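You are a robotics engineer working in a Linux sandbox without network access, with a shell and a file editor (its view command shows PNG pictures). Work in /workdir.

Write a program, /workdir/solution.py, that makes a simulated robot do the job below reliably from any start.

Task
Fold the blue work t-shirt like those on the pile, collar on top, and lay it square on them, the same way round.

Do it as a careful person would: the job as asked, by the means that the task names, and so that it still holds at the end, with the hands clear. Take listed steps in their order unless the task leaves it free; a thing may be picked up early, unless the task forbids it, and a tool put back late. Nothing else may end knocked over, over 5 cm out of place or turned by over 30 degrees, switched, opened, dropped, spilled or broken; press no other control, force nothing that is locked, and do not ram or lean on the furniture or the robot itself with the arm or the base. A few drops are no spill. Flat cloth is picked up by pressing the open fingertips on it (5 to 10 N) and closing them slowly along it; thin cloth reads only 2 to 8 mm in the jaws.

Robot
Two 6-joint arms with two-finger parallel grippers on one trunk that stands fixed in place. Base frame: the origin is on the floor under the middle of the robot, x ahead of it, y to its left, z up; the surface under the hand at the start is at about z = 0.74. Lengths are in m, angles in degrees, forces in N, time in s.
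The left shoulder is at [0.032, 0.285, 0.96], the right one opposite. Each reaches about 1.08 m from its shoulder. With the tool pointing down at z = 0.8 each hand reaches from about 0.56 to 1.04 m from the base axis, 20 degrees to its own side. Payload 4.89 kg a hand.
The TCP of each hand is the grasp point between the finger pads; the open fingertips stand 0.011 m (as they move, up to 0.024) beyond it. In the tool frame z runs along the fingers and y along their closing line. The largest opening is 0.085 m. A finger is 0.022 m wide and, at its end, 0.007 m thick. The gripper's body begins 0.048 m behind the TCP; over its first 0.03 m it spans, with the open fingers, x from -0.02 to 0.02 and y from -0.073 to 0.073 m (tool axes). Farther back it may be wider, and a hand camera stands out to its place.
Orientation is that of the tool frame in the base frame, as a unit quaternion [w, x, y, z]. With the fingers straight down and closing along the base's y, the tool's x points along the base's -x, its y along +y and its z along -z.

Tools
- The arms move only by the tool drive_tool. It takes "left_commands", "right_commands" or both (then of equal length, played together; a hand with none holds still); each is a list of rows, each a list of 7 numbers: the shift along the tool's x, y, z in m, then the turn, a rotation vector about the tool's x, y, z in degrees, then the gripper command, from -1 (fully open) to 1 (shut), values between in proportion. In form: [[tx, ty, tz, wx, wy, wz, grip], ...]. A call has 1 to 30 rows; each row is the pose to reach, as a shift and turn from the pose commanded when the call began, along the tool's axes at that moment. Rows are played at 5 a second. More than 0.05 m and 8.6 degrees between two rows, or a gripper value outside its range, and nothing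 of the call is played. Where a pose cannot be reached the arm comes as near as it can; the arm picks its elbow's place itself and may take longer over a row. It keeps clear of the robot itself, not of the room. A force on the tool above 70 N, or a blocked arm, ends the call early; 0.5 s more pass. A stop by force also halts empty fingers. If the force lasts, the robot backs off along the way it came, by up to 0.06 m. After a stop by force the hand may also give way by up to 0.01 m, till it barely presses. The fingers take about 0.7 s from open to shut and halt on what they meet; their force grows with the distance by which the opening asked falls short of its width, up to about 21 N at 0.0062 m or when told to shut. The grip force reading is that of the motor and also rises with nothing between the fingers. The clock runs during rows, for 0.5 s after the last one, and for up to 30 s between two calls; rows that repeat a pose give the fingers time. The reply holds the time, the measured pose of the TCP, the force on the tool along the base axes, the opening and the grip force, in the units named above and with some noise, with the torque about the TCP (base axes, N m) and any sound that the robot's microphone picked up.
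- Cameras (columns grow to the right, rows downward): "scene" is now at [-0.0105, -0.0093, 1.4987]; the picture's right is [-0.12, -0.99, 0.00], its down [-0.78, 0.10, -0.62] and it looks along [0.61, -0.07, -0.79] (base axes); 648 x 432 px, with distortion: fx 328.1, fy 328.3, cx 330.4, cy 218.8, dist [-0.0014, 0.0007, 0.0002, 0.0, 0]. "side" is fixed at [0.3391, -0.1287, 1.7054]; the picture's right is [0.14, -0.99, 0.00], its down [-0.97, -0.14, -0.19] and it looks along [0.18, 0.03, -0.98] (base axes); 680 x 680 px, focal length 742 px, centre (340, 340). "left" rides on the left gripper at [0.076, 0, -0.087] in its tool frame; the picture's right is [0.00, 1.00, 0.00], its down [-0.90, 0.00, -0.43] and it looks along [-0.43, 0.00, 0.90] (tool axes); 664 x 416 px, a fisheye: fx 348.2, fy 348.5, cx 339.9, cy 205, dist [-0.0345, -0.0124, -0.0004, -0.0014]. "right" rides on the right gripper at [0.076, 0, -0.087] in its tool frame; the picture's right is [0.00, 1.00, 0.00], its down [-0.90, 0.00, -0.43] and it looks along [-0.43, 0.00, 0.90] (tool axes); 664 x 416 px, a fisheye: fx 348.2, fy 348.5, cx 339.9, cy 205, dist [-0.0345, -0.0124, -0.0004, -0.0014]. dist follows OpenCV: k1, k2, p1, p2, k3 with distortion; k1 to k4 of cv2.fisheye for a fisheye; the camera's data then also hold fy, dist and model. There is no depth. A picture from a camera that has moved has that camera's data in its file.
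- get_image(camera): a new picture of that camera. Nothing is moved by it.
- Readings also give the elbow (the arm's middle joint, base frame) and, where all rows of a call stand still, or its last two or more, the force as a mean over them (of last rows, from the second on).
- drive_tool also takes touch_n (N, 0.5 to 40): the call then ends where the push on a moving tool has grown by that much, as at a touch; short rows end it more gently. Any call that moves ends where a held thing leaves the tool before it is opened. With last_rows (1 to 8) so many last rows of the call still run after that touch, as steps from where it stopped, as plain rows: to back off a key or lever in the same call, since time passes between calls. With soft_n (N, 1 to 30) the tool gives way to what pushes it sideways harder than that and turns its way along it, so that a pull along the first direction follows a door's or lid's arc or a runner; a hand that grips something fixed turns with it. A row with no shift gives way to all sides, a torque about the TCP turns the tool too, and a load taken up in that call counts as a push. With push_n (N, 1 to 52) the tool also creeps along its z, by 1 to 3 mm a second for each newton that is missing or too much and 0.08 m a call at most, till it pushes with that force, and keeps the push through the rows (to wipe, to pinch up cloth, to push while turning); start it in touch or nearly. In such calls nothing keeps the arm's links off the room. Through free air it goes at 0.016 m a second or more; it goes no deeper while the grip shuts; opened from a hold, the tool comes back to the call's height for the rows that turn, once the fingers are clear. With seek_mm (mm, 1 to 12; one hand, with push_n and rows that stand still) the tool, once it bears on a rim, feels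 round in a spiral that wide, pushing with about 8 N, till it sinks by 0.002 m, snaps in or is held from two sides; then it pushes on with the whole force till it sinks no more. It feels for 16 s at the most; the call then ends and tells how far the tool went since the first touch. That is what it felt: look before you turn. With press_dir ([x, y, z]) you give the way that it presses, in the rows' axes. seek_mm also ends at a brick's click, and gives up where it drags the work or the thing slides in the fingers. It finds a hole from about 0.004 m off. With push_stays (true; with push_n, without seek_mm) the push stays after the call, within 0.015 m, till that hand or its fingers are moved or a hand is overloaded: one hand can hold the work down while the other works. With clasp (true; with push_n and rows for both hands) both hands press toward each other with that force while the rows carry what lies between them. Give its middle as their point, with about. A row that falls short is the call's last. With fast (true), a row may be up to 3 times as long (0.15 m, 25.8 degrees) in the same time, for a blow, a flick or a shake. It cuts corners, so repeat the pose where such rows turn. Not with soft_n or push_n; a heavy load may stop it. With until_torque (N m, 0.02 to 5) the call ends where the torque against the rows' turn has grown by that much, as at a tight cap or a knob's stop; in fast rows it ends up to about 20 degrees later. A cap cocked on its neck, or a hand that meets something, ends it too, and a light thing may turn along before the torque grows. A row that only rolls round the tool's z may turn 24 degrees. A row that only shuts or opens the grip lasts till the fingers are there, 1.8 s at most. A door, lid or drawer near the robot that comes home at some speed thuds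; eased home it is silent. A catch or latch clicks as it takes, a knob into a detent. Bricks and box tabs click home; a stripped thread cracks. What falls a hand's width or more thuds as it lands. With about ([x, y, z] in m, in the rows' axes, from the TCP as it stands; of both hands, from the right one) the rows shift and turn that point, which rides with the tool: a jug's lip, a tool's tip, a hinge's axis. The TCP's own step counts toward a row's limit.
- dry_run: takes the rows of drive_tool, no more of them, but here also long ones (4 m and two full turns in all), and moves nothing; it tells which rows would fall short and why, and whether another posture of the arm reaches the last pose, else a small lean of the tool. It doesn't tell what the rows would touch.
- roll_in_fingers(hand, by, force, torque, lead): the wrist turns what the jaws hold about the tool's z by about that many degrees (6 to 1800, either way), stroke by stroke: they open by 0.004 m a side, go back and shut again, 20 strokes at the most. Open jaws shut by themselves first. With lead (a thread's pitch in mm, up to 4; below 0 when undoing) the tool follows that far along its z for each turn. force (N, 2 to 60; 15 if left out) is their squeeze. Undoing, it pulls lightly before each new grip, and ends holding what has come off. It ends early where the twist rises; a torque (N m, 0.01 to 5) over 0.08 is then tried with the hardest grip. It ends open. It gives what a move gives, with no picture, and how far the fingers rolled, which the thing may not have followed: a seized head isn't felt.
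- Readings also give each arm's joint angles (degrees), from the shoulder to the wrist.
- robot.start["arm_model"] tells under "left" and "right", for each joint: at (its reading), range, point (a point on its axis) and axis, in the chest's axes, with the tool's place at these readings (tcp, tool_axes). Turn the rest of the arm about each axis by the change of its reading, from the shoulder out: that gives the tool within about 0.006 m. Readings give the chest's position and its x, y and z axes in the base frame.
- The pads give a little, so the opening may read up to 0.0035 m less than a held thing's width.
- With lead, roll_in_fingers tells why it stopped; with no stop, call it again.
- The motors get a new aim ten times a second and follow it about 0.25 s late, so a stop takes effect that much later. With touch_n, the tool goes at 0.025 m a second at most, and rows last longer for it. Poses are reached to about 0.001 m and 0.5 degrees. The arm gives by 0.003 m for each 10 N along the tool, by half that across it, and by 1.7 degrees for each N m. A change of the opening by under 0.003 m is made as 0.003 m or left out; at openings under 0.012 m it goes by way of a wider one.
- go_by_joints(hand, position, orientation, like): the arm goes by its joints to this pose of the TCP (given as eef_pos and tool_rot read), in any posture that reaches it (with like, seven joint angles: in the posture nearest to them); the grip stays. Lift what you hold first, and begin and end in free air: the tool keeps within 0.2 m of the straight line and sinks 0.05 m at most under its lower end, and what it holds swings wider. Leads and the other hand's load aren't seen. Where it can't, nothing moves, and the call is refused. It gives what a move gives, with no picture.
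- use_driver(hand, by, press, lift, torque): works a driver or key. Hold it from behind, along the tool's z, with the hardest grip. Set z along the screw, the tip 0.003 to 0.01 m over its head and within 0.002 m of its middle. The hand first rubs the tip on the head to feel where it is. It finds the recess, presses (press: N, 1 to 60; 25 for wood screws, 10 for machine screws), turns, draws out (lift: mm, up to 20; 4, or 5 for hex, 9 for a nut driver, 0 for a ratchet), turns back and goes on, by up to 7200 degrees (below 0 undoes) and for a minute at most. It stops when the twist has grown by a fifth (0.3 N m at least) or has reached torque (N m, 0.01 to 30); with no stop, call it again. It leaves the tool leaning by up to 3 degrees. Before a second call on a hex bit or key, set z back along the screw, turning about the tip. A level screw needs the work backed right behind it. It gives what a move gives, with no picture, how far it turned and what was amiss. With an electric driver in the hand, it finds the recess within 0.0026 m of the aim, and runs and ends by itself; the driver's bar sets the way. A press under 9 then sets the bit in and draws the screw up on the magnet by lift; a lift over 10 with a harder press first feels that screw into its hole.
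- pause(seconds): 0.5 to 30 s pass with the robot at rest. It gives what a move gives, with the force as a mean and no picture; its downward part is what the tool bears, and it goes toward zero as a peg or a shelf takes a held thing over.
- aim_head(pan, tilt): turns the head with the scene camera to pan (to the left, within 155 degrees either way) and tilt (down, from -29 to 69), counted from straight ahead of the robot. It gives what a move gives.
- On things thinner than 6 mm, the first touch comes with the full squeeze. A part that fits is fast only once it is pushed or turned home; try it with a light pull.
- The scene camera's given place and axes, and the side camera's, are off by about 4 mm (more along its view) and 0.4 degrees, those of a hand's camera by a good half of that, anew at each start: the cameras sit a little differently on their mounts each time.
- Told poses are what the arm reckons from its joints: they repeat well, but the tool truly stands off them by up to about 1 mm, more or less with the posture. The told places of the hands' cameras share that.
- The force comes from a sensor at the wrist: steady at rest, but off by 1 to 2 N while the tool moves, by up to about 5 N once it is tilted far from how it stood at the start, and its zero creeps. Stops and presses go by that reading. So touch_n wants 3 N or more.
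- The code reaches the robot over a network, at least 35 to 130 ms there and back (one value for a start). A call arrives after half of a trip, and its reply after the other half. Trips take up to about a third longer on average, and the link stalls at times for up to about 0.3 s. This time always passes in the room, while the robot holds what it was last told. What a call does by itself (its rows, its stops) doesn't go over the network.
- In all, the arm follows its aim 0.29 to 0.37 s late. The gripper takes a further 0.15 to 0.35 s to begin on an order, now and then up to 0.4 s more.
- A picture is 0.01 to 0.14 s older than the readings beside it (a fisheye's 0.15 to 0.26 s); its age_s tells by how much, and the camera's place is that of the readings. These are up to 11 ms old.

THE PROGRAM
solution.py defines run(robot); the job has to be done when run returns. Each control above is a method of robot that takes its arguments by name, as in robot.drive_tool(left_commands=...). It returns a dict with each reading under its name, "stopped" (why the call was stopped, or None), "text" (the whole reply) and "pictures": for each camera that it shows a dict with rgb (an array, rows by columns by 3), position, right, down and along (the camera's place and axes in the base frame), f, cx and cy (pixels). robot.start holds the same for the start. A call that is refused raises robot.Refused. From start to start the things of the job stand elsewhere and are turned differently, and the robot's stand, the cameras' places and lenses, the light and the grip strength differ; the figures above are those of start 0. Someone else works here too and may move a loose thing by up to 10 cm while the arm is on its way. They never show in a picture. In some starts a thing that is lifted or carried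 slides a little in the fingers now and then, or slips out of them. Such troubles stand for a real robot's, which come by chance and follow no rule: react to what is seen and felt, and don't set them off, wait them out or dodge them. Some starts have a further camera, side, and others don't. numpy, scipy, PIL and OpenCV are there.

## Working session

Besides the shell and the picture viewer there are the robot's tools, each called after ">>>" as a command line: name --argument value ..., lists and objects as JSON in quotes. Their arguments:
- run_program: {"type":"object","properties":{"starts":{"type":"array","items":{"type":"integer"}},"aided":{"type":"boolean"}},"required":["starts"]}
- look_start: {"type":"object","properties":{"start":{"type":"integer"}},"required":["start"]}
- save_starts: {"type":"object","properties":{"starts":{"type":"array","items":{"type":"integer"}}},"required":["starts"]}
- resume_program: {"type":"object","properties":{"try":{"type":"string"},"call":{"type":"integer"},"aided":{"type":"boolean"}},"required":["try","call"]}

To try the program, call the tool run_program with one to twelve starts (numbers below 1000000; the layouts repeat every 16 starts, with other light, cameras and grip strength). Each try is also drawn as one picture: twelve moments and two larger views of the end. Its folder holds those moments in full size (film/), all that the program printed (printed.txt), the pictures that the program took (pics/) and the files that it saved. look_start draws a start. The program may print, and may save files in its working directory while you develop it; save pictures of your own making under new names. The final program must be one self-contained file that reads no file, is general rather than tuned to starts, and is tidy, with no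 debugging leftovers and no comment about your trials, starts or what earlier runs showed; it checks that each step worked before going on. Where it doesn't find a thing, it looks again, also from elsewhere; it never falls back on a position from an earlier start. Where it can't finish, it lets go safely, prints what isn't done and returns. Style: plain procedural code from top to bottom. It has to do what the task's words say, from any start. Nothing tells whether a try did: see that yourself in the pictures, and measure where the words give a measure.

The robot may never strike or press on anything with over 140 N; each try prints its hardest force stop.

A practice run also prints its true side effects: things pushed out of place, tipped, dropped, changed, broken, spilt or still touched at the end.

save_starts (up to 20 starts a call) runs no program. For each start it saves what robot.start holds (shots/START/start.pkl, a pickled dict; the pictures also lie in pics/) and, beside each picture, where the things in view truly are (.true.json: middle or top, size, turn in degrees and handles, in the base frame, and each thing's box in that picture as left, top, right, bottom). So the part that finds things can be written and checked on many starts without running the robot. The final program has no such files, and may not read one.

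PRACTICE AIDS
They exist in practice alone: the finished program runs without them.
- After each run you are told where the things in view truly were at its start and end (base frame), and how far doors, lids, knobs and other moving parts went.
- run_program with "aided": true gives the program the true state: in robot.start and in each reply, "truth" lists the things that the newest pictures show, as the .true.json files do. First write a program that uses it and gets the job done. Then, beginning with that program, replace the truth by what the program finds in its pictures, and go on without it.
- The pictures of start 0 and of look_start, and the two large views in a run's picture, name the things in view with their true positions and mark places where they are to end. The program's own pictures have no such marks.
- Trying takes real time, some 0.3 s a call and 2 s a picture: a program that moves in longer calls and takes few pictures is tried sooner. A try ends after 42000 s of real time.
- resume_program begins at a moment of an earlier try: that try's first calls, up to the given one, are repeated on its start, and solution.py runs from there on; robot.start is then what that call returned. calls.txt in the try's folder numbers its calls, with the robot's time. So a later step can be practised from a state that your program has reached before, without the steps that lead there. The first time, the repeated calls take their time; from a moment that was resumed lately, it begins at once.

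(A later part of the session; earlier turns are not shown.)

```bash
cd /workdir && cat dev/grip.py dev/spread.py
```

```text
# ---------------------------------------------------------------- taking hold of cloth

ANY_TIP = 0.1


def left_end(pile):
    return placed([FOLDED_WIDTH / 2, 0], pile)[1] + FOLDED_LENGTH / 2 * abs(heading(pile[2])[1])


def work_y(span):
    """Where along the bench something so wide lies clear of the pile and best in reach of both hands."""
    return float(max(min(0.0, S["bench"]["left"] - 0.1 - span / 2), left_end(S["pile"]) + 0.04 + span / 2))


def on_pile(xy):
    """The places on the bench that the pile covers or hides from the head."""
    d, axis = xy - S["pile"][:2], heading(S["pile"][2])
    return (np.abs(d @ axis - 0.03) < FOLDED_LENGTH / 2 + 0.06) & (np.abs(d @ leftward(axis) + 0.02) < FOLDED_WIDTH / 2 + 0.05)


def on_bench(xy):
    bench = S["bench"]
    return (xy[..., 0] > bench["front"] - 0.1) & (xy[..., 0] < bench["back"] + 0.2) & (xy[..., 1] < bench["left"] + 0.05) & ~on_pile(xy)


def shirt_in(pic):
    """The shirt's patch on the bench (or None), the cells that the picture shows, and their tones."""
    cloth, seen, tone = lookup(pic, level(GRID, TABLE + 0.004))
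    free = on_bench(GRID)
    found = blobs(cloth & free, 0.004 / CELL ** 2)
    return (found[0] if found else None), seen & free, tone


def see_shirt(near):
    """The shirt on the bench as the head sees it."""
    for y in (near[1], near[1] + 0.4, near[1] - 0.4):
        pic = head_picture([near[0], y, TABLE])
        shirt, seen, tone = shirt_in(pic)
        if shirt is not None:
            S["dbgpic"] = pic  #dbg
            S["shirt"] = GRID[shirt].mean(0)
            return shirt, seen, tone
    raise Trouble("the shirt is not in sight")


def farthest(points, way, depth=0.012):
    along = points @ way
    return points[(along > along.max() - depth) & (np.linalg.norm(points - points[along.argmax()], axis=1) < 0.04)].mean(0)


def touching(xy, R, width, up):
    """The TCP's place when the lowest point of the fingertips is so far above the bench at xy."""
    return at(xy, TABLE + up + 0.011 * abs(R[2, 0])) - R[:, 2] * fingertip(width)


def grasps(hand, xy, yaw, leeway, slant=np.eye(3)):
    """The ways in which a hand can put both fingertips on the bench at xy, the jaws closing about across yaw."""
    pan, found = bearing(xy - FOOT[hand][:2]), []
    pan += np.clip(wrap(yaw_of(pose(hand)[1]) - pan), -45, 45)
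    for turn in range(-leeway, leeway + 1, 15):
        for tilt in range(-20, 41, 10):
            R = slant @ down(pan + wrap(yaw + turn - pan, 180), tilt)
            if xy[0] - 0.03 * abs(R[0, 1]) > S["bench"]["front"] + 0.005 and all(reaches(hand, touching(xy, R, 0.04, up), R) for up in (0, 0.12)):
                found.append((abs(turn) + 1.2 * abs(tilt), touching(xy, R, 0.04, 0.03), R))
    return found


def grasp_turns(targets, leeway, twist=0, scoop=0):
    """Turns of the tools for the targets (point, inward) at which the arms keep apart, or None."""
    places = {h: np.maximum(target[0], [S["bench"]["front"] + 0.018, -9]) for h, target in targets.items()}
    options = {h: [(0, *pose(h))] for h in HANDS}
    for h, inner in toward_other(places).items():
        options[h] = grasps(h, places[h] + 0.018 * inner, bearing(targets[h][1]) + twist, leeway, turned(np.cross(at(inner, 0), UP), scoop))
    poses = best_pair(options, 0.045, targets)
    return poses and {h: (places[h], poses[h][1]) for h in targets}


def hover(goals, up=0.12):
    """Bring open hands above their goals (place, turn), first rising clear of the cloth."""
    ways = {}
    for h, (xy, R) in goals.items():
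        p0, R0 = pose(h)
        ways[h] = [(at(p0, max(p0[2], TABLE + 0.12)), R0, 0.045), (touching(xy, R, 0.045, up), R, 0.045)]
    return move(ways, step=0.08, rest=1)


def toward_other(places):
    """For two hands at work close together, the way from each to the other; else nothing."""
    near = len(places) == 2 and np.linalg.norm(places["left"] - places["right"]) < 0.3
    return {h: unit(places[OTHER[h]] - places[h])[:2] if near else np.zeros(2) for h in places}


def pinch(goals, width, raised=0.0):
    """Press the open fingertips on the cloth and close them along the bench, leaving the cloth between two hands as it lies."""
    inner = toward_other({h: xy for h, (xy, _) in goals.items()})
    if move({h: [(touching(xy, R, width, up + raised), R, width) for up in (0.04, 0.008, 0.002, -0.001)] for h, (xy, R) in goals.items()}):
        return
    parts = (0.75, 0.5, 0.25, 0.0, 0.0) if any(v.any() for v in inner.values()) else (0.6, 0.0)
    if play({h: [(touching(xy + inner[h] * width * (1 - s) / 2, R, s * width, raised - 0.001 * (s > 0)), R, s * width) for s in parts] for h, (xy, R) in goals.items()}):
        set_jaws(goals, 0.0)


def close_look(hand, point, inward, corner, inset):
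    """Where the hand's camera finds an edge or a corner that was seen from afar: (place to pinch, inward) or None."""
    pic = picture(hand)
    steps = np.arange(-0.12, 0.12, 0.0015)
    area = point + np.stack(np.meshgrid(steps, steps, indexing="ij"), -1)
    found = corner and blobs(lookup(pic, level(area, TABLE + 0.004))[0] & (np.linalg.norm(area - point, axis=-1) < corner + 0.02), 150)
    if found:
        points = area[found[0]]
        end = farthest(points, -inward, 0.004)
        if np.linalg.norm(end - point) < corner:
            inward = unit(points[np.linalg.norm(points - end, axis=1) < 0.035].mean(0) - end)
            return end + (inset + 0.004) * inward, inward
    if 0 < corner < ANY_TIP:
        return None
    ends = edge_scan(pic, between(*(point + 0.06 * inward + s * leftward(inward) for s in (-0.012, 0.012)), 7), -inward, reach=0.11)
    return (np.median(ends, 0) + inset * inward, inward) if len(ends) > 2 else None


def take_hold(targets, leeway=90, width=0.04, twist=0, inset=0.014, raised=0.0, scoop=0):
    """Pinch with each hand its target (point on the outline, inward, search radius for a corner or 0 for an edge)."""
    for deeper in (0.0, 0.004, 0.008):
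        goals = grasp_turns(targets, leeway, twist, scoop)
        if not goals:
            note("no grasp", targets)  #dbg
            return False
        let_go(targets)
        if hover(goals):
            return False
        found = {h: close_look(h, *target, inset + deeper) for h, target in targets.items()}
        for h in targets: note("target", h, *targets[h], "->", *(found[h] or ()))  #dbg
        goals = all(found.values()) and grasp_turns(found, leeway, twist, scoop)
        if not goals:
            return False
        pinch(goals, width, raised)
        targets = {h: target for h, target in targets.items() if not holds(h)}
        if not targets:
            return True
    return False


def let_go(hands):
    if any(S["jaw"][h] < 0.02 for h in hands):
        set_jaws(hands, 0.045)


def withdraw(hands):
    """Open, rise clear of the cloth and go aside."""
    let_go(hands)
    move({h: [(at(pose(h)[0], max(pose(h)[0][2], TABLE + 0.16)), pose(h)[1]), park(h)] for h in hands}, step=0.08)


def look_along(fit, stations, width, height=0.27, turn=0):
    """The hands' pictures from above the shirt, so far down from its top, looking toward the collar."""
    let_go(stations)
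    move({h: [(at(pose(h)[0], max(pose(h)[0][2], TABLE + 0.12)), pose(h)[1]),
              (*spot(h, at(placed(place, fit), TABLE + height), fit[2] + 180 + turn), width)] for h, place in stations.items()}, step=0.08, rest=1)
    return {h: picture(h) for h in stations}


# ---------------------------------------------------------------- opening the shirt up

def hanging(hands):
    """How far the shirt hangs below the hands; None where they have lost it."""
    top = np.mean([pose(h)[0] for h in hands], 0)
    pic = head_picture(top - UP * 0.3)
    ys = [pose(h)[0][1] for h in hands]
    y, depth = np.meshgrid(np.arange(min(ys) - 0.13, max(ys) + 0.13, 0.004), np.arange(0.0, top[2] - TABLE + 0.05, 0.004))
    sheet = np.stack([0 * y + top[0], y, top[2] - depth], -1)
    cloth, seen, tone = lookup(pic, sheet)
    sight = sheet - pic["position"]
    behind = pic["position"] + sight * (TABLE - pic["position"][2]) / np.minimum(sight[..., 2:], -0.01)
    found = blobs(cloth & ~on_pile(behind[..., :2]), 300)
    if not found or not all(holds(h) for h in hands):
        return None
    note("hanging", float(depth[found[0]].max()), print_on(found[0], seen, tone).sum(), max(ys) - min(ys))  #dbg
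    return float(depth[found[0]].max())


def first_grip():
    """Take a pointed lobe of the heap."""
    shirt, seen, _ = see_shirt(S["shirt"])
    for hand in (S["first"], OTHER[S["first"]]):
        R = leaned(hand, at(S["shirt"] - [0.08, 0], TABLE + 0.3), down(), 20)
        if R is not None:
            move({hand: [(at(S["shirt"] - [0.08, 0], TABLE + 0.3), R, 0.085)], OTHER[hand]: [park(OTHER[hand])]}, step=0.08, rest=1)
            close = shirt_in(picture(hand))
            if close[0] is not None and (close[0] & shirt).sum() > 0.6 * shirt.sum():
                shirt, seen = close[:2]
            break
    edge = outline(shirt)
    bend, blind = bends(edge), grown(~seen, 4)
    middle = box_of(edge)[0]
    tips = [k for k in np.flatnonzero(bend >= ndimage.maximum_filter1d(bend, 11, mode="wrap")) if not blind[cell_of(edge[k])]]
    tips.sort(key=lambda k: abs(wrap(bearing(edge[k] - middle) + 130)) + max(0, 60 - bend[k]))
    note("tips", [(round(bearing(edge[k] - middle)), round(bend[k])) for k in tips])  #dbg
    for k in tips:
        inward = leftward(unit(edge[(k + 6) % len(edge)] - edge[k - 6]))
        if any(np.linalg.norm(edge[k] - p) < 0.03 for p in S["tried"]):
            continue
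        for hand in (S["first"], OTHER[S["first"]]):
            if grasps(hand, edge[k], bearing(inward), 90):
                if np.linalg.norm(pose(OTHER[hand])[0] - park(OTHER[hand])[0]) > 0.05:
                    withdraw([OTHER[hand]])
                S["tried"].append(edge[k])
                return take_hold({hand: (edge[k], inward, 0.02 if bend[k] > 40 else 0)})
    S["tried"] = []
    return False


def second_grip(hand):
    """Let the shirt hang from one hand, trail its lowest tip on the bench and take that; returns the length between."""
    free, side = OTHER[hand], OUT[hand]
    x, y = max(S["bench"]["front"] + 0.11, 0.55), min(work_y(0.6), 0.22) + 0.08 * (hand == "right")
    p = pose(hand)[0]
    let_go([free])
    move({hand: [spot(hand, at(p, max(p[2], 1.0))), spot(hand, [x, y + 0.1 * side, 1.3]), spot(hand, [x, y + 0.1 * side, 1.56])],
          free: [spot(free, at(pose(free)[0], 1.05)), park(free), park(free)]}, step=0.08, rest=2)
    depth = hanging([hand])
    if depth is None:
        return None
    S["shirt"], way = np.array([x, y]), [spot(hand, [x, y - 0.03 * side, TABLE + depth + 0.04])]
    for aside, lower in ((0.3, 0.22), (0.36, 0.36)):
        move({hand: way + [spot(hand, [x, y + aside * side, TABLE + max(depth - lower, 0.15)])]}, step=0.06)
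        way = []
        cloth = lookup(head_picture([x, y, TABLE]), level(GRID, TABLE + 0.004))[0]
        found = blobs(cloth & on_bench(GRID) & (np.abs(GRID[..., 0] - x) < 0.2), 0.002 / CELL ** 2)
        if found and take_hold({free: (farthest(GRID[np.any(found, 0)], np.array([0, -side])), np.array([0, side]), ANY_TIP)}):
            S["newer"] = free
            return min(depth - 0.08, np.linalg.norm(pose("left")[0] - pose("right")[0]) + 0.15)
        withdraw([free])
    return None


def lift_and_stretch(span, yaws, drop):
    """Raise both hands before the head, the left one lower by drop, and draw them apart till the cloth between them is taut."""
    x, y = max(S["bench"]["front"], 0.5), min(work_y(span), 0.3)
    z = {h: 1.4 - OUT[h] * drop / 2 for h in HANDS}
    ends = {h: spot(h, [x, y + OUT[h] * 0.42, z[h]], yaws[h]) for h in HANDS}
    starts = {h: pose(h)[0] for h in HANDS}
    goals = {h: np.array([x, y + OUT[h] * span / 2, z[h]]) for h in HANDS}
    middle = {h: spot(h, at((starts[h] + goals[h]) / 2, max(1.1, max(p[2] for p in starts.values()))),
                      yaws[h] + wrap(yaw_of(pose(h)[1]) - yaws[h]) / 2) for h in HANDS}
    lean = {h: max((ends[h][1], spot(h, goals[h], yaws[h])[1]), key=lambda R: R[2, 2]) for h in HANDS}
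    move({h: [middle[h], (goals[h], lean[h])] for h in HANDS}, step=0.07, rest=1)
    if not all(holds(h) for h in HANDS):
        return False
    move({h: [(ends[h][0], lean[h])] for h in HANDS}, step=0.02, touch_n=S["taut"])
    return all(holds(h) for h in HANDS)


def lay_start():
    return max(S["bench"]["front"] - 0.08, 0.27)


def farthest_reach(y, height, yaws):
    """How far ahead both hands can hold the cloth at these places along the bench."""
    x = S["bench"]["back"] - 0.08
    while x > 0.6 and any(leaned(h, [x, y[h], TABLE + height], down(yaws[h]), 60) is None for h in HANDS):
        x -= 0.01
    return x


def lay_end(depth, yaws):
    """Lower the lower part of the hanging shirt on the bench and trail it some way, so that its end lies open."""
    span = pose("left")[0][1] - pose("right")[0][1] - 0.015
    y = {h: work_y(span + 0.1) + OUT[h] * span / 2 for h in HANDS}
    x0, end = lay_start(), max(S["bench"]["front"] + 0.09, 0.42)
    x1 = min(farthest_reach(y, 0.25, yaws), end + depth - 0.05)
    height = float(np.clip(1.15 * depth - 0.92 * (x1 - end), 0.07, 0.4))
    stations = np.linspace([x0, depth + 0.03], [x1, height], 4)
    move({h: [spot(h, [x, y[h], TABLE + up], yaws[h]) for x, up in stations] for h in HANDS}, step=0.06)
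    S["shirt"] = np.array([end + 0.15, work_y(span + 0.1)])


def hem_corners(shirt):
    """The two corners of the laid shirt's near end, if that is straight and as wide as a hem."""
    points = GRID[shirt]
    points = points[points[:, 0] < points[:, 0].min() + 0.17]
    left, right = (farthest(points, heading(a), 0.004) for a in (135, -135))
    along, width = unit(right - left), np.linalg.norm(right - left)
    edge = (outline(shirt) - left) @ np.array([along, leftward(along)]).T
    edge = edge[(edge[:, 0] > 0.03) & (edge[:, 0] < width - 0.03) & (edge[:, 1] < 0.1)]
    if len(edge) < 10 or not 0.365 < width < 0.51:
        return None
    rough = np.abs(edge[:, 1] - np.polyval(np.polyfit(*edge.T, 2), edge[:, 0])).max()
    note("hem?", width, rough, np.abs(edge[:, 1]).max())  #dbg
    return (left, right) if rough < 0.013 and np.abs(edge[:, 1]).max() < 0.056 else None


def left_shoulder(shirt):
    """Where the fold of a side meets the left shoulder, as a target, if the laid shirt's near end shows both peaks of the neck."""
    edge, y = outline(shirt), np.mean([pose(h)[0][1] for h in HANDS])
    bend = bends(edge, 4)
    near = edge[:, 0] < edge[:, 0].min() + 0.045
    peaks = np.flatnonzero(near & (bend >= ndimage.maximum_filter1d(bend, 9, mode="wrap")) & (bend > 24))
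    pairs = [(bend[a] + bend[b] - 400 * abs((edge[a, 1] + edge[b, 1]) / 2 - y), a) for a in peaks for b in peaks if 0.09 < edge[a, 1] - edge[b, 1] < 0.165]
    if not pairs or max(pairs)[0] < 40:
        return None
    peak = edge[max(pairs)[1]]
    beyond = edge[edge[:, 1] > peak[1] + 0.02]
    point = beyond[np.abs(np.linalg.norm(beyond - peak, axis=1) - 0.085).argmin()]
    return point, -leftward(unit(point - peak)), 0


def next_grip(shirt, hem):
    """Take the near end of the laid shirt: both corners where it is the hem, else its tip; returns the length held."""
    tip = farthest(GRID[shirt], heading(180))
    choices = [{h: (tip, heading(0), ANY_TIP)} for h in (OTHER[S["newer"]], S["newer"])]
    if hem:
        choices.insert(0, {h: (corner, heading(-45 * OUT[h]), 0.06) for h, corner in zip(HANDS, hem)})
    topview("hem" if hem else "tip", S["dbgpic"], hem or [tip])  #dbg
    targets = next((c for c in choices if grasp_turns(c, 90)), None)
    if targets is None or not take_hold(targets):
        withdraw([h for h in HANDS if not holds(h)] or [S["newer"]])
        return None
    S["newer"] = next(iter(targets))
    line = pose("left")[0] - pose("right")[0]
    return np.hypot(line[1], abs(line[0]) + abs(line[2])) - (0.0 if len(targets) == 2 else 0.07)


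def hem_to_side(shoulder):
    """With the shirt laid collar first from its hem, move the right hand to the shoulder below the left."""
    topview("collar", S["dbgpic"], [shoulder[0]])  #dbg
    x = max(pose("left")[0][0] - 0.13, shoulder[0][0] + 0.27)
    move({h: [spot(h, [x, pose(h)[0][1] - 0.01 * OUT[h], TABLE + 0.08], yaw_of(pose(h)[1]))] for h in HANDS}, step=0.06)
    let_go(["right"])
    move({"left": [spot("left", pose("left")[0] + [-0.02, 0.1, 0.02], yaw_of(pose("left")[1]))],
          "right": [spot("right", pose("right")[0] + [-0.06, 0, 0.08], yaw_of(pose("right")[1]))]}, step=0.06)
    return take_hold({"right": shoulder}, 60)


def lay_side(depth, yaws, beyond):
    """Lay the shirt that hangs by a side with its collar to the right, that side folded over on top; returns its fit.

    The left hand holds the hem so far beyond the side's fold. The shirt is trailed a little toward its
    collar, which keeps the free corner of the hem from curling."""
    span = np.linalg.norm(fingertips("left") - fingertips("right")) - 0.006
    drop = fingertips("right")[2] - fingertips("left")[2]
    top = max(left_end(S["pile"]) + 0.06, min(-0.28, S["bench"]["left"] - 0.76))
    y, x0 = {"right": top + 0.03, "left": top + 0.03 + span}, lay_start()
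    fold = max(x0 + S["drag"], S["bench"]["front"] + 0.03) + PATTERN[:, 0].max() + FOLDED_WIDTH / 2
    fold = min(fold, farthest_reach(y, 0.05, yaws) - beyond / 2)
    ways = {}
    for h, extra in (("left", beyond), ("right", 0.0)):
        first, last = [x0, y[h] + 0.14 * (fold - x0), depth + 0.03 - OUT[h] * drop / 2], [fold + extra - 0.012, y[h] - OUT[h] * 0.003, 0.04]
        path = [*np.linspace(first, last, 4), [fold, y[h] - OUT[h] * 0.01, max(0.7 * extra, 0.02)], [fold - extra, y[h] - OUT[h] * 0.016, 0.012]]
        ways[h] = [spot(h, np.add(p, [0, 0, TABLE + 0.012]), yaws[h]) for p in path]
        ways[h] = [(p - R[:, 2] * fingertip(0.0) - 0.012 * UP, R) for p, R in ways[h]]
    move({h: way[:4] for h, way in ways.items()}, step=0.06)
    move({h: way[4:] for h, way in ways.items()}, step=0.03)
    S["shirt"] = np.array([fold - FOLDED_WIDTH / 2, top + LENGTH / 2])
    return np.array([fold - FOLDED_WIDTH / 2, top, 90.0])


def inspect_side(guess):
    """Let go and look at a shirt laid with its collar to the right: its fit if it lies flat, near hem corner, sleeve tip, and whether the print shows."""
    pics = look_along(guess, {"right": [0.08, 0.19], "left": [0.08, 0.78]}, 0.085)
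    top, seen, tone = shirt_in(pics["right"])
    bottom = shirt_in(pics["left"])[0]
    if top is None or bottom is None:
        return None, None, None, False
    fit, error = match_collar(top, seen, guess, (-0.06, 0.2))
    corner, tip = farthest(GRID[bottom], heading(guess[2] + 45), 0.004), farthest(GRID[top], heading(guess[2] + 95), 0.004)
    face_up = (print_on(top, seen, tone) & (np.linalg.norm(GRID - placed([0, 0.19], fit), axis=-1) < 0.11)).sum() > 30
    fit[2] = bearing(corner - fit[:2]) - np.degrees(np.arctan2(HALF_BODY, LENGTH))
    faults = np.array([error / 0.0038, (np.linalg.norm(corner - fit[:2]) - np.hypot(HALF_BODY, LENGTH)) / 0.03,
                       np.linalg.norm(tip - placed(PATTERN[5], fit)) / 0.06, wrap(fit[2] - guess[2]) / 12])
    flat = np.abs(faults).max() < 1
    flat = flat or (S["now"]["time_s"] > 165 and abs(faults[0]) < 1.1 and np.abs(faults).max() < 3)  #dbg
    note("side", fit, "guess", guess, "faults", faults, "face", face_up)  #dbg
    topview("rough" if not flat else "front" if face_up else "flat", pics["right"], [corner, tip], [placed(both_halves(PATTERN), fit)], other=pics["left"])  #dbg
    return fit if flat else None, corner, tip, face_up


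def spread_out():
    """Pass the shirt from hold to hold till it lies flat, print down, collar to the right; returns fit, hem corner and sleeve tip."""
    span = beyond = None
    while S["now"]["time_s"] < S["until"] + 45 * (beyond is not None):
        S["lays"] += 1  #dbg
        if span is None or not all(holds(h) for h in HANDS):
            if not any(holds(h) for h in HANDS) and not first_grip():
                withdraw(HANDS)
                continue
            beyond, span = None, second_grip("left" if holds("left") else "right")
        if beyond is None:
            yaws = {h: 0.0 for h in HANDS}
        depth = span and lift_and_stretch(span, yaws, 0.0 if beyond is None else S["drop"] - beyond) and hanging(HANDS)
        span = None
        if not depth:
            continue
        if beyond is None:
            width = pose("left")[0][1] - pose("right")[0][1]
            lay_end(depth, yaws)
            shirt = see_shirt(S["shirt"])[0]
            shoulder = 0.35 < width < 0.53 and depth > 0.55 and left_shoulder(shirt)
            if not shoulder:
                span = next_grip(shirt, depth > 0.46 and hem_corners(shirt))
            elif hem_to_side(shoulder):
                span, beyond = LENGTH - 0.07, HALF_BODY - 0.012 - FOLDED_WIDTH / 2
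                yaws = {"left": -45.0, "right": np.clip(wrap(yaw_of(pose("right")[1]) + 90), -90, 150)}
            continue
        fit, corner, tip, face_up = inspect_side(lay_side(depth, yaws, beyond))
        if fit is None:
            withdraw(HANDS)
            if tip is not None:
                take_hold({"right": (tip, heading(0), ANY_TIP)})
        elif not face_up:
            return fit, corner, tip
        elif take_hold({"left": (placed([FOLDED_WIDTH / 2, LENGTH], fit), -heading(fit[2]), 0),
                        "right": (placed([FOLDED_WIDTH / 2 + 0.005, top_edge(FOLDED_WIDTH / 2)], fit), heading(fit[2] + 20), 0)}, 45):
            span, beyond = np.linalg.norm(fingertips("left") - fingertips("right")), 0.0
            yaws = {h: yaw_of(pose(h)[1]) for h in HANDS}
    raise Trouble("the shirt could not be spread out")
```

```bash
cd /workdir && cat dev/fold.py; cat build.py ed.py crop.py laid3.py
```

```text
# ---------------------------------------------------------------- folding

def grip_line():
    """Middle, bearing (from the left hand to the right) and length of the line held, and the tools' yaws against it."""
    left, right = (fingertips(h)[:2] for h in HANDS)
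    line = bearing(right - left)
    return (left + right) / 2, line, np.linalg.norm(right - left), {h: wrap(yaw_of(pose(h)[1]) - line) for h in HANDS}


def holding_line(middle, height, line, span, twists, floor=TABLE):
    """Poses that hold a line of cloth of this span level at a height."""
    tips = {h: at(middle - OUT[h] * heading(line) * span / 2, height) for h in HANDS}
    return carrying(tips, {h: line + twists[h] for h in HANDS}, floor)


def set_free(width=0.03):
    """Open the fingers, undoing the pinch, and rise from the cloth."""
    poses = {h: pose(h) for h in HANDS}
    inner = toward_other({h: fingertips(h) for h in HANDS})
    play({h: [(p + at(-inner[h] * s * width / 2, up), R, s * width) for s, up in ((0.5, 0), (1, 0), (1, 0), (1, 0.01), (1, 0.04))] for h, (p, R) in poses.items()})


def strip_x():
    return max(S["bench"]["front"] + FOLDED_WIDTH / 2 + 0.025, 0.61)


def fold_near_side(fit, corner, tip):
    """Draw the shirt nearer by its sleeve and hem corner and fold them over onto the back; returns the strip's fit."""
    if not take_hold({"right": (tip, heading(fit[2] - 90), 0.04), "left": (corner, heading(fit[2] - 135), 0.04)}):
        return None
    yaws = {h: yaw_of(pose(h)[1]) for h in HANDS}
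    toward, outward = heading(fit[2]), leftward(heading(fit[2]))
    pull = max(placed([0, 0.3], fit)[0] - strip_x(), 0.03)
    starts = {h: fingertips(h)[:2] + outward * pull + toward * OUT[h] * 0.006 for h in HANDS}
    if not carry([carrying({h: at(starts[h] - outward * pull * s, TABLE + 0.015) for h in HANDS}, yaws) for s in (0.9, 0.0)], 0.03):
        return None
    fit = np.array([*(fit[:2] + outward * pull), fit[2]])
    middle = at(placed([0, 0.3], fit), TABLE)

    def long_edge(pic, side):
        return edge_line(edge_scan(pic, placed(between([0.06 * side, 0.08], [0.06 * side, 0.6], 40), fit), side * outward, TABLE + 0.006), toward)

    def moved(travel, heights):
        return carrying({h: at(starts[h] - outward * travel[h], TABLE + heights[h]) for h in HANDS}, yaws)

    pic = head_picture(middle)
    far, toward = long_edge(pic, -1)
    outward = leftward(toward)
    whole = {h: 2 * ((starts[h] - far) @ outward - S["width"]) for h in HANDS}
    note("far fold", far, bearing(toward), "fit", fit, "whole", *whole.values())  #dbg
    topview("pulled", pic, lines=[[far - toward * 0.3, far + toward * 0.3]])  #dbg
    high, low = {"left": 0.05, "right": S["sleeve"]}, {"left": 0.028, "right": 0.035}
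    travel = {h: whole[h] - 0.06 for h in HANDS}
    if not carry([moved({h: 0.8 * high[h] for h in HANDS}, high), moved({h: travel[h] - 0.8 * high[h] for h in HANDS}, high), moved(travel, low)], 0.03):
        return None
    pic = head_picture(middle)
    near = long_edge(pic, 1)
    for h in HANDS:
        travel[h] += np.clip(2 * ((crossing(near, (starts[h], outward)) - far) @ outward - S["width"]), -0.01, 0.1)
    note("near fold", near[0], bearing(near[1]), "more", *[travel[h] - whole[h] + 0.06 for h in HANDS])  #dbg
    topview("rolled", pic, lines=[[far - toward * 0.3, far + toward * 0.3], [near[0] - near[1] * 0.3, near[0] + near[1] * 0.3]])  #dbg
    if not carry([moved(travel, {"left": 0.014, "right": 0.018})], 0.02):
        return None
    set_free()
    return np.array([*(far + outward * S["width"] / 2 + toward * ((fit[:2] - far) @ toward)), bearing(toward)])


def inspect_strip(guess):
    """The fit and the length of the shirt with its sides folded in."""
    pics = look_along(guess, {"right": [0, 0.16], "left": [0, 0.65]}, 0.085)
    topview("strip", pics["right"], other=pics["left"])  #dbg
    toward, outward = heading(guess[2]), leftward(heading(guess[2]))
    edges = {}
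    for side in (1, -1):
        edges[side] = np.concatenate([edge_scan(pics[h], placed(between([0.03 * side, a], [0.03 * side, b], 16), guess), side * outward)
                                      for h, a, b in (("right", 0.07, 0.3), ("left", 0.44, 0.63))])
        note("strip side", side, [(round(float((p - guess[:2]) @ toward), 2), round(float((p - guess[:2]) @ outward), 3)) for p in edges[side][::3]])  #dbg
    lines = [edge_line(edges[side], toward) for side in (1, -1)]
    axis = ((lines[0][0] + lines[1][0]) / 2, unit(lines[0][1] + lines[1][1]))
    tops = edge_scan(pics["right"], placed(between([-0.11, 0.1], [0.11, 0.1], 45), guess), -toward)
    if len(tops) < 10:
        raise Trouble("the collar is not in sight")
    fit = np.array([*(axis[0] + axis[1] * np.percentile((tops - axis[0]) @ axis[1], 5)), bearing(axis[1])])
    length = np.linalg.norm(crossing(hem_line(pics["left"], fit, -0.09, 0.09), axis) - fit[:2])
    note("strip", fit, "length", length, "width", (lines[0][0] - lines[1][0]) @ outward)  #dbg
    return fit, length, [np.median((edges[side][:4] - fit[:2]) @ outward) for side in (1, -1)]


def fold_chest(fit, shoulders):
    """Take the shoulders, draw the strip along as far as the reach asks for and lay the chest over the hem; returns the packet's fit."""
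    toward = heading(fit[2])
    targets = {h: (placed([OUT[h] * max(OUT[h] * edge - 0.032, 0.104), top_edge(0.11)], fit), toward, 0) for h, edge in zip(HANDS, shoulders)}
    if not take_hold(targets, 30, 0.036, inset=S["shoulder inset"]):
        return None
    start, line, span, twists = grip_line()
    chest = S["length"] - (start - fit[:2]) @ toward

    def held(along, up):
        return holding_line(start + toward * along, TABLE + up, line, span + S["pull"] * (up > 0.02), twists)

    room = (start + toward * chest)[1] - left_end(S["goal"]) - 0.04
    pulls = [d for d in np.arange(0.02, max(room, 0.03), 0.02) if held(-d, 0.07)]
    enough = [d for d in pulls if held(2 * chest - d + 0.04, 0.006)
              and grasp_turns(last_targets(np.array([*(start + toward * (chest + S["length"] / 2 - d + 0.04)), fit[2]]), S["length"]), 30, S["last"]["twist"], S["last"].get("scoop", 0))]
    if not pulls:
        raise Trouble("the shoulders are out of reach")
    pull = enough[0] if enough else pulls[-1]
    up = 0.07 if (start - toward * pull)[1] < left_end(S["pile"]) + 0.02 else 0.025
    fold, high = chest - pull + (0.012 if up > 0.05 else 0.0), S["chest"]
    end = fold + chest - 0.06
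    note("chest", start, span, "pull", pull, enough, "room", room)  #dbg
    if not carry([held(*way) for way in ((0.0, up), (-pull, up), (0.9 * high - pull, high), (end - high, high), (end, 0.04))], 0.04):
        return None
    pic = head_picture(at(start + toward * fold, TABLE))
    seen = edge_scan(pic, placed(between([-0.12, fold + 0.07], [0.12, fold + 0.07], 30), [*start, fit[2]]), -toward, TABLE + 0.012)
    more = np.clip(2 * (chest - end + np.median((seen - start) @ toward)), 0, 0.1) if len(seen) > 4 else 0.05
    note("waist fold", fold, (seen - start) @ toward, "more", more)  #dbg
    topview("chest", pic, seen)  #dbg
    watch("chest", at(start + toward * fold, TABLE))  #dbg
    more = next((m for m in np.arange(more, -0.03, -0.005) if held(end + m, 0.006)), more)
    if not carry([held(end + more, 0.006)], 0.02):
        return None
    set_free(0.036)
    return np.array([*(start + toward * (end + more - chest + S["length"] / 2)), fit[2]])


def inspect_packet(guess):
    """The middle and bearing, the length and the width of the folded shirt on the bench."""
    withdraw(["right"])
    pic = look_along(guess + [0, 0, 180], {"left": [0, 0.09]}, 0.085, 0.38, 0)["left"]
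    topview("packet", pic)  #dbg
    shirt = shirt_in(pic)[0]
    if shirt is None:
        raise Trouble("the folded shirt is not in sight")
    axis = heading(guess[2])
    sides = [edge_line(edge_scan(pic, placed(between([0.03 * s, -0.14], [0.03 * s, 0.1], 20), guess), s * leftward(axis), TABLE + 0.008), axis) for s in (1, -1)]
    middle, axis = (sides[0][0] + sides[1][0]) / 2, unit(sides[0][1] + sides[1][1])
    ends = [edge_scan(pic, placed(between([-0.11, 0.08 * s], [0.11, 0.08 * s], 40), guess), s * axis, TABLE + 0.008) for s in (1, -1)]
    if min(len(e) for e in ends) < 8:
        raise Trouble("the ends of the folded shirt are not in sight")
    collar, fold = np.percentile((ends[0] - middle) @ axis, 92), np.median((ends[1] - middle) @ axis)
    fit = np.array([*(middle + axis * (collar + fold) / 2), bearing(axis)])
    note("packet", fit, guess, "length", collar - fold, "width", (sides[0][0] - sides[1][0]) @ leftward(axis))  #dbg
    return fit, collar - fold


def last_targets(packet, length):
    """Where the folded shirt is taken up: at its two long edges just above the hem, or at its fold."""
    if S["way"] < 0:
        return {h: (placed([OUT[h] * 0.108, -length / 2], packet), heading(packet[2]), 0) for h in HANDS}
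    along = LENGTH - 1.5 * length - S["under"]
    return {h: (placed([OUT[h] * FOLDED_WIDTH / 2, along], packet), -OUT[h] * leftward(heading(packet[2])), 0) for h in HANDS}


def watch_hands(name):  #dbg
    for h in HANDS: save(h + "_" + name, picture(h)["rgb"][..., ::-1])  #dbg


def watch(name, point):  #dbg
    pic = head_picture(point)  #dbg
    save("head_" + name, pic["rgb"][..., ::-1])  #dbg
    if "side" in S["robot"].start["pictures"]: save("side_" + name, S["robot"].get_image(camera="side")["pictures"]["side"]["rgb"][..., ::-1])  #dbg


# ---------------------------------------------------------------- the pile

def above_pile(fit):
    move({"right": [spot("right", at(pose("right")[0], max(pose("right")[0][2], TABLE + 0.2)), yaw_of(pose("right")[1])),
                    (*spot("right", at(placed([0, -0.17], fit), PILE_TOP + 0.36), fit[2]), 0.085)]}, step=0.08, rest=1)
    return picture("right")


def measure_pile(guess):
    """The pile's middle and the bearing of its collar end, from the right hand's camera above it."""
    fit = np.array(guess, float)
    for attempt in range(3):
        pic = above_pile(fit)
        axis = heading(fit[2])
        try:
            sides = [edge_line(edge_scan(pic, placed(between([0.04 * s, -0.1], [0.04 * s, 0.1]), fit), s * leftward(axis), PILE_TOP - 0.01, 0.24), axis) for s in (1, -1)]
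            near = edge_line(edge_scan(pic, placed(between([-0.12, -0.08], [0.12, -0.08], 20), fit), -axis, PILE_TOP - 0.01, 0.24), leftward(axis))
        except Trouble as t:
            note("pile trouble", t)  #dbg
            fit[:2] -= 0.04 * axis
            continue
        axis = unit(sides[0][1] + sides[1][1] - leftward(near[1]))
        corners = [crossing(side, near) for side in sides]
        found = np.array([*(np.mean(corners, 0) + axis * FOLDED_LENGTH / 2), bearing(axis)])
        width = np.linalg.norm(corners[0] - corners[1])
        note("pile seen", found, width, S.get("piletruth"))  #dbg
        if np.linalg.norm(found[:2] - fit[:2]) < 0.05 and abs(width - FOLDED_WIDTH) < 0.04:
            return found
        fit = found
    raise Trouble("the pile cannot be made out")


def slide_pile(goal, tilt):
    """Push the pile sideways to the goal with both open fingertips against its foot."""
    start = S["pile"]
    side = -np.sign((goal[:2] - start[:2]) @ leftward(heading(start[2])))

    def finger(fit, gap, up):
        R = down(fit[2] - 90 * side, tilt)
        return touching(placed([side * (FOLDED_WIDTH / 2 + 0.011 + gap), 0], fit), R, 0.08, up), R, 0.08

    move({"right": [(at(pose("right")[0], max(pose("right")[0][2], TABLE + 0.2)), pose("right")[1]), finger(start, 0.035, 0.16), finger(start, 0.035, 0.07)]}, step=0.08)
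    move({"right": [finger(start, 0.035, 0.006), finger(start, 0.005, 0.006)] + [finger(start + (goal - start) * s, 0, 0.006) for s in (0.25, 0.5, 0.75, 1)]}, step=0.025)
    move({"right": [finger(goal, 0.03, 0.008), finger(goal, 0.04, 0.16)]})
    S["pile"] = measure_pile(goal)


def draping(pile, span, twists, hang, length):
    """Poses that let the hanging packet down over the near edge of the pile and lay it on."""
    near = -length / 2
    path = [(near - S["touch"], hang + 0.04), (near - S["touch"], hang - 0.005), (near + hang / 2, hang / 2), (near + hang - 0.035, 0.04), (near + hang - 0.002, 0.01)]
    return [holding_line(placed([0, S["way"] * along], pile), PILE_TOP + up, pile[2] - 90, wide, twists, PILE_TOP)
            for (along, up), wide in zip(path, [span + S["pull"]] * 4 + [span])]


def pile_in_reach(pile):
    """The nearest place to the left at which both hands can lay the shirt on the pile without leaning far."""
    for shift in [0.0, *np.arange(0.04, 0.7, 0.03)]:
        for turn in sorted({0.0, *np.clip([5 - pile[2], 22 - pile[2]], 0, 120 * shift)}):
            ways = draping(pile + [-0.12 * shift * (pile[2] > 0), max(shift - 0.02, 0), turn], 0.19, {h: 90 for h in HANDS}, 0.27 if S["way"] > 0 else 0.36, FOLDED_LENGTH + 0.02)
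            if all(ways) and ways[-1]["left"][1][2, 2] < -np.cos(np.radians(S["lean"])):
                return pile + [0, shift, turn]
    raise Trouble("the pile is out of reach")


def lay_on_pile(packet, length):
    """Pinch the packet through all its layers at both long edges, lift it and lay it on the pile."""
    if not take_hold(last_targets(packet, length), 30, **S["last"]):
        return False
    start, line, span, twists = grip_line()
    back = -S["way"] * heading(packet[2])
    hang = length / 2 - (start - packet[:2]) @ back
    ways = draping(S["pile"], span, twists, hang, length)
    peel = 0.75 * hang if S["way"] > 0 else 0.08
    start, goal, turn = start + back * peel, placed([0, -S["way"] * length / 2], S["pile"]), S["pile"][2] - 90 - line
    note("waist grip", start, line, span, twists, hang)  #dbg
    rise = [holding_line(start - back * d, TABLE + up, line, span + S["pull"], twists) for d, up in ((0.96 * peel, 0.025), (0.04 * peel, 0.72 * hang), (0.0, hang + 0.08))]
    if not carry(rise + [holding_line(start + (goal - start) * s, TABLE + hang + 0.08, line + turn * s, span + S["pull"], twists) for s in (0.25, 0.5, 0.75)] + ways[:1], 0.035, 3):
        return False
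    watch("over", at(S["pile"], 0.9))  #dbg
    watch_hands("over")  #dbg
    if not carry(ways[1:], 0.025):
        return False
    watch("down", at(S["pile"], 0.8))  #dbg
    set_free(S["last"]["width"])
    return True


def run(robot):
    begin(robot)
    k = VARIANT[which(robot)]
    S.update(lays=0, tried=[], until=185, first=HANDS[k % 2], taut=4.0, drag=0.14, drop=0.1, width=0.282, length=0.366, pull=0.008, touch=0.012, lean=50, under=0.05)
    S.update(sleeve=(0.075, 0.11)[k // 2 % 2], chest=(0.1, 0.18)[k // 6], way=(1, 1, -1)[k % 3])
    S["shoulder inset"] = (0.02, 0.035)[k // 3 % 2]
    S["last"] = [dict(width=0.04, twist=90, inset=0.028, raised=0.003), dict(width=0.05, twist=90, inset=0.017, raised=0.004, scoop=8), dict(width=0.04, twist=0, inset=0.018, raised=0.003)][k % 3]
    note("variant", k, {a: S[a] for a in ("first", "sleeve", "chest", "way", "shoulder inset", "last")})
    try:
        S["shirt"] = survey()
        S["goal"] = pile_in_reach(S["pile"])
        note("pile goal", S["goal"])
        strip = fold_near_side(*spread_out())
        if strip is None:
            raise Trouble("the sides were not folded")
        strip, whole, shoulders = inspect_strip(strip)
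        packet = fold_chest(strip, shoulders)
        if packet is None:
            raise Trouble("the chest was not folded")
        packet, length = inspect_packet(packet)
        home = S["pile"] = measure_pile(S["pile"])
        goal = pile_in_reach(home)
        if goal[1] > home[1]:
            slide_pile(goal, 0)
        if not lay_on_pile(packet, length):
            raise Trouble("the shirt was not laid on the pile")
        withdraw(["left"])
        save("onpile", above_pile(S["pile"])["rgb"][..., ::-1])
        if goal[1] > home[1]:
            slide_pile(home, 25)
        withdraw(HANDS)
        watch("end", at(home, TABLE))
    except Trouble as trouble:
        note("TROUBLE", trouble)
        print(trouble)
        watch("trouble", at(S["shirt"], TABLE))
        withdraw(HANDS)


def which(robot):
    c = robot.start["truth"][0]["centre"]
    L = [(0.54,-0.075),(0.53,0.131),(0.553,0.116),(0.806,0.199),(0.699,0.151),(0.486,0.077),(0.563,0.177),(0.563,-0.425),(0.531,0.072),(0.567,-0.054),(0.629,0.141),(0.591,0.018),(0.705,0.064),(0.548,-0.001),(0.704,-0.127),(0.524,0.122)]
    return int(np.argmin([np.hypot(c[0]-a, c[1]-b) for a, b in L]))

VARIANT = {0: 0, 1: 1, 2: 2, 3: 3, 5: 4, 6: 5, 7: 7, 8: 6, 9: 8, 11: 9, 13: 10, 14: 11, 4: 0, 10: 1, 12: 2, 15: 6}
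import sys,ast,builtins,symtable
src=''.join(open('dev/'+f+'.py').read() for f in sys.argv[1:])
open('solution.py','w').write(src)
top=symtable.symtable(src,'solution.py','exec')
known={s.get_name() for s in top.get_symbols() if s.is_assigned() or s.is_imported() or s.is_namespace()}|set(dir(builtins))
used=set()
def walk(t):
    for s in t.get_symbols():
        if s.is_global() and s.is_referenced():
            used.add(s.get_name())
            if s.get_name() not in known: print('UNDEFINED',s.get_name(),'in',t.get_name())
    for c in t.get_children(): walk(c)
walk(top)
print('unused:',sorted(n for n in known-set(dir(builtins))-used-{'run'}))
import re
def sub(path, old, new, count=1):
    s=open(path).read(); assert old in s, (path, old[:60]); open(path,'w').write(s.replace(old,new,count))
def swap(path, name, new):
    s=open(path).read(); m=re.search(r'^def %s\(.*?(?=^(?:def |# -----|VARIANT)|\Z)'%name, s, re.S|re.M); assert m, name
    open(path,'w').write(s[:m.start()]+(new.strip('\n')+'\n\n\n' if new else '')+s[m.end():])
import sys,glob,cv2,numpy as np,os,re
from real import *
# crop.py RUN K n1 n2 ... : metric top views (1 mm/px) of pictures around the cloth
G=load(); ims=[]; a=sys.argv[1:]; W=int(os.environ.get('W',660)); C=int(os.environ.get('C',3)); Z=float(os.environ.get('Z',0.746)); SZ=float(os.environ.get('SZ',0.4))
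for spec in a[1:]:
    k,n=map(int,spec.split(':')[:2]); p,d=pic(G,f'runs/{a[0]}_start{k}',n)
    c=np.array(d['truth']['centre'][:2]) if len(spec.split(':'))<3 else np.array(eval(spec.split(':')[2])); steps=np.linspace(SZ,-SZ,W); sx=steps[W//6:W-W//6] if not os.environ.get('SQ') else steps
    area=c+np.stack(np.meshgrid(sx,steps,indexing='ij'),-1); u,v,ok=G['project'](p,G['level'](area,Z))
    im=cv2.remap(p['rgb'][...,::-1].copy(),u.astype('f4'),v.astype('f4'),cv2.INTER_CUBIC); im=(255*(im/255.)**0.7).astype('u1')
    for g in np.arange(-2,2,0.1):
        i=int((c[0]+sx[0]-g)/(2*SZ)*W); j=int((c[1]+SZ-g)/(2*SZ)*W)
        if 0<=i<len(im): cv2.line(im,(0,i),(8,i),(0,0,255),1); cv2.putText(im,f'{g:.1f}',(10,i+4),0,0.35,(0,0,255),1)
        if 0<=j<W: cv2.line(im,(j,len(im)-8),(j,len(im)),(0,0,255),1); cv2.putText(im,f'{g:.1f}',(j-10,len(im)-10),0,0.35,(0,0,255),1)
    cv2.putText(im,f"{spec} {d['camera']} t={d['now']['time_s']:.0f}",(40,15),0,0.5,(0,0,255),1,cv2.LINE_AA); ims.append(im)
while len(ims)%C: ims.append(ims[0]*0)
cv2.imwrite('v/m0.png',np.vstack([np.hstack(ims[i:i+C]) for i in range(0,len(ims),C)]))
import sys,glob,cv2,numpy as np,os
run=sys.argv[1]; ks=sys.argv[2:]; N=int(os.environ.get('N',9)); W=int(os.environ.get('W',215))
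ims=[]
for k in ks:
    row=[]
    for f in sorted(glob.glob(f'runs/{run}_start{k}/d*.png')):
        if 'head_' in f or 'side_' in f or 'left_' in f or 'right_' in f or 'onpile' in f: continue
        if any(s in f for s in os.environ.get('SKIP','zzz').split(',')): continue
        if os.environ.get('ONLY') and not any(s in f for s in os.environ['ONLY'].split(',')): continue
        im=cv2.imread(f)[30:350,130:520]
        im=cv2.resize(np.clip(im.astype(float)*1.35,0,255).astype('u1'),(W,W*320//390),interpolation=cv2.INTER_AREA)
        cv2.putText(im,k+' '+os.path.basename(f)[2:-4],(3,13),0,0.45,(0,0,255),1,cv2.LINE_AA); row.append(im)
    while row and len(row)%N and not os.environ.get('PACK'): row.append(row[0]*0)
    ims+=row
while len(ims)%N: ims.append(ims[0]*0)
cv2.imwrite('v/m0.png',np.vstack([np.hstack(ims[i:i+N]) for i in range(0,len(ims),N)]))
```

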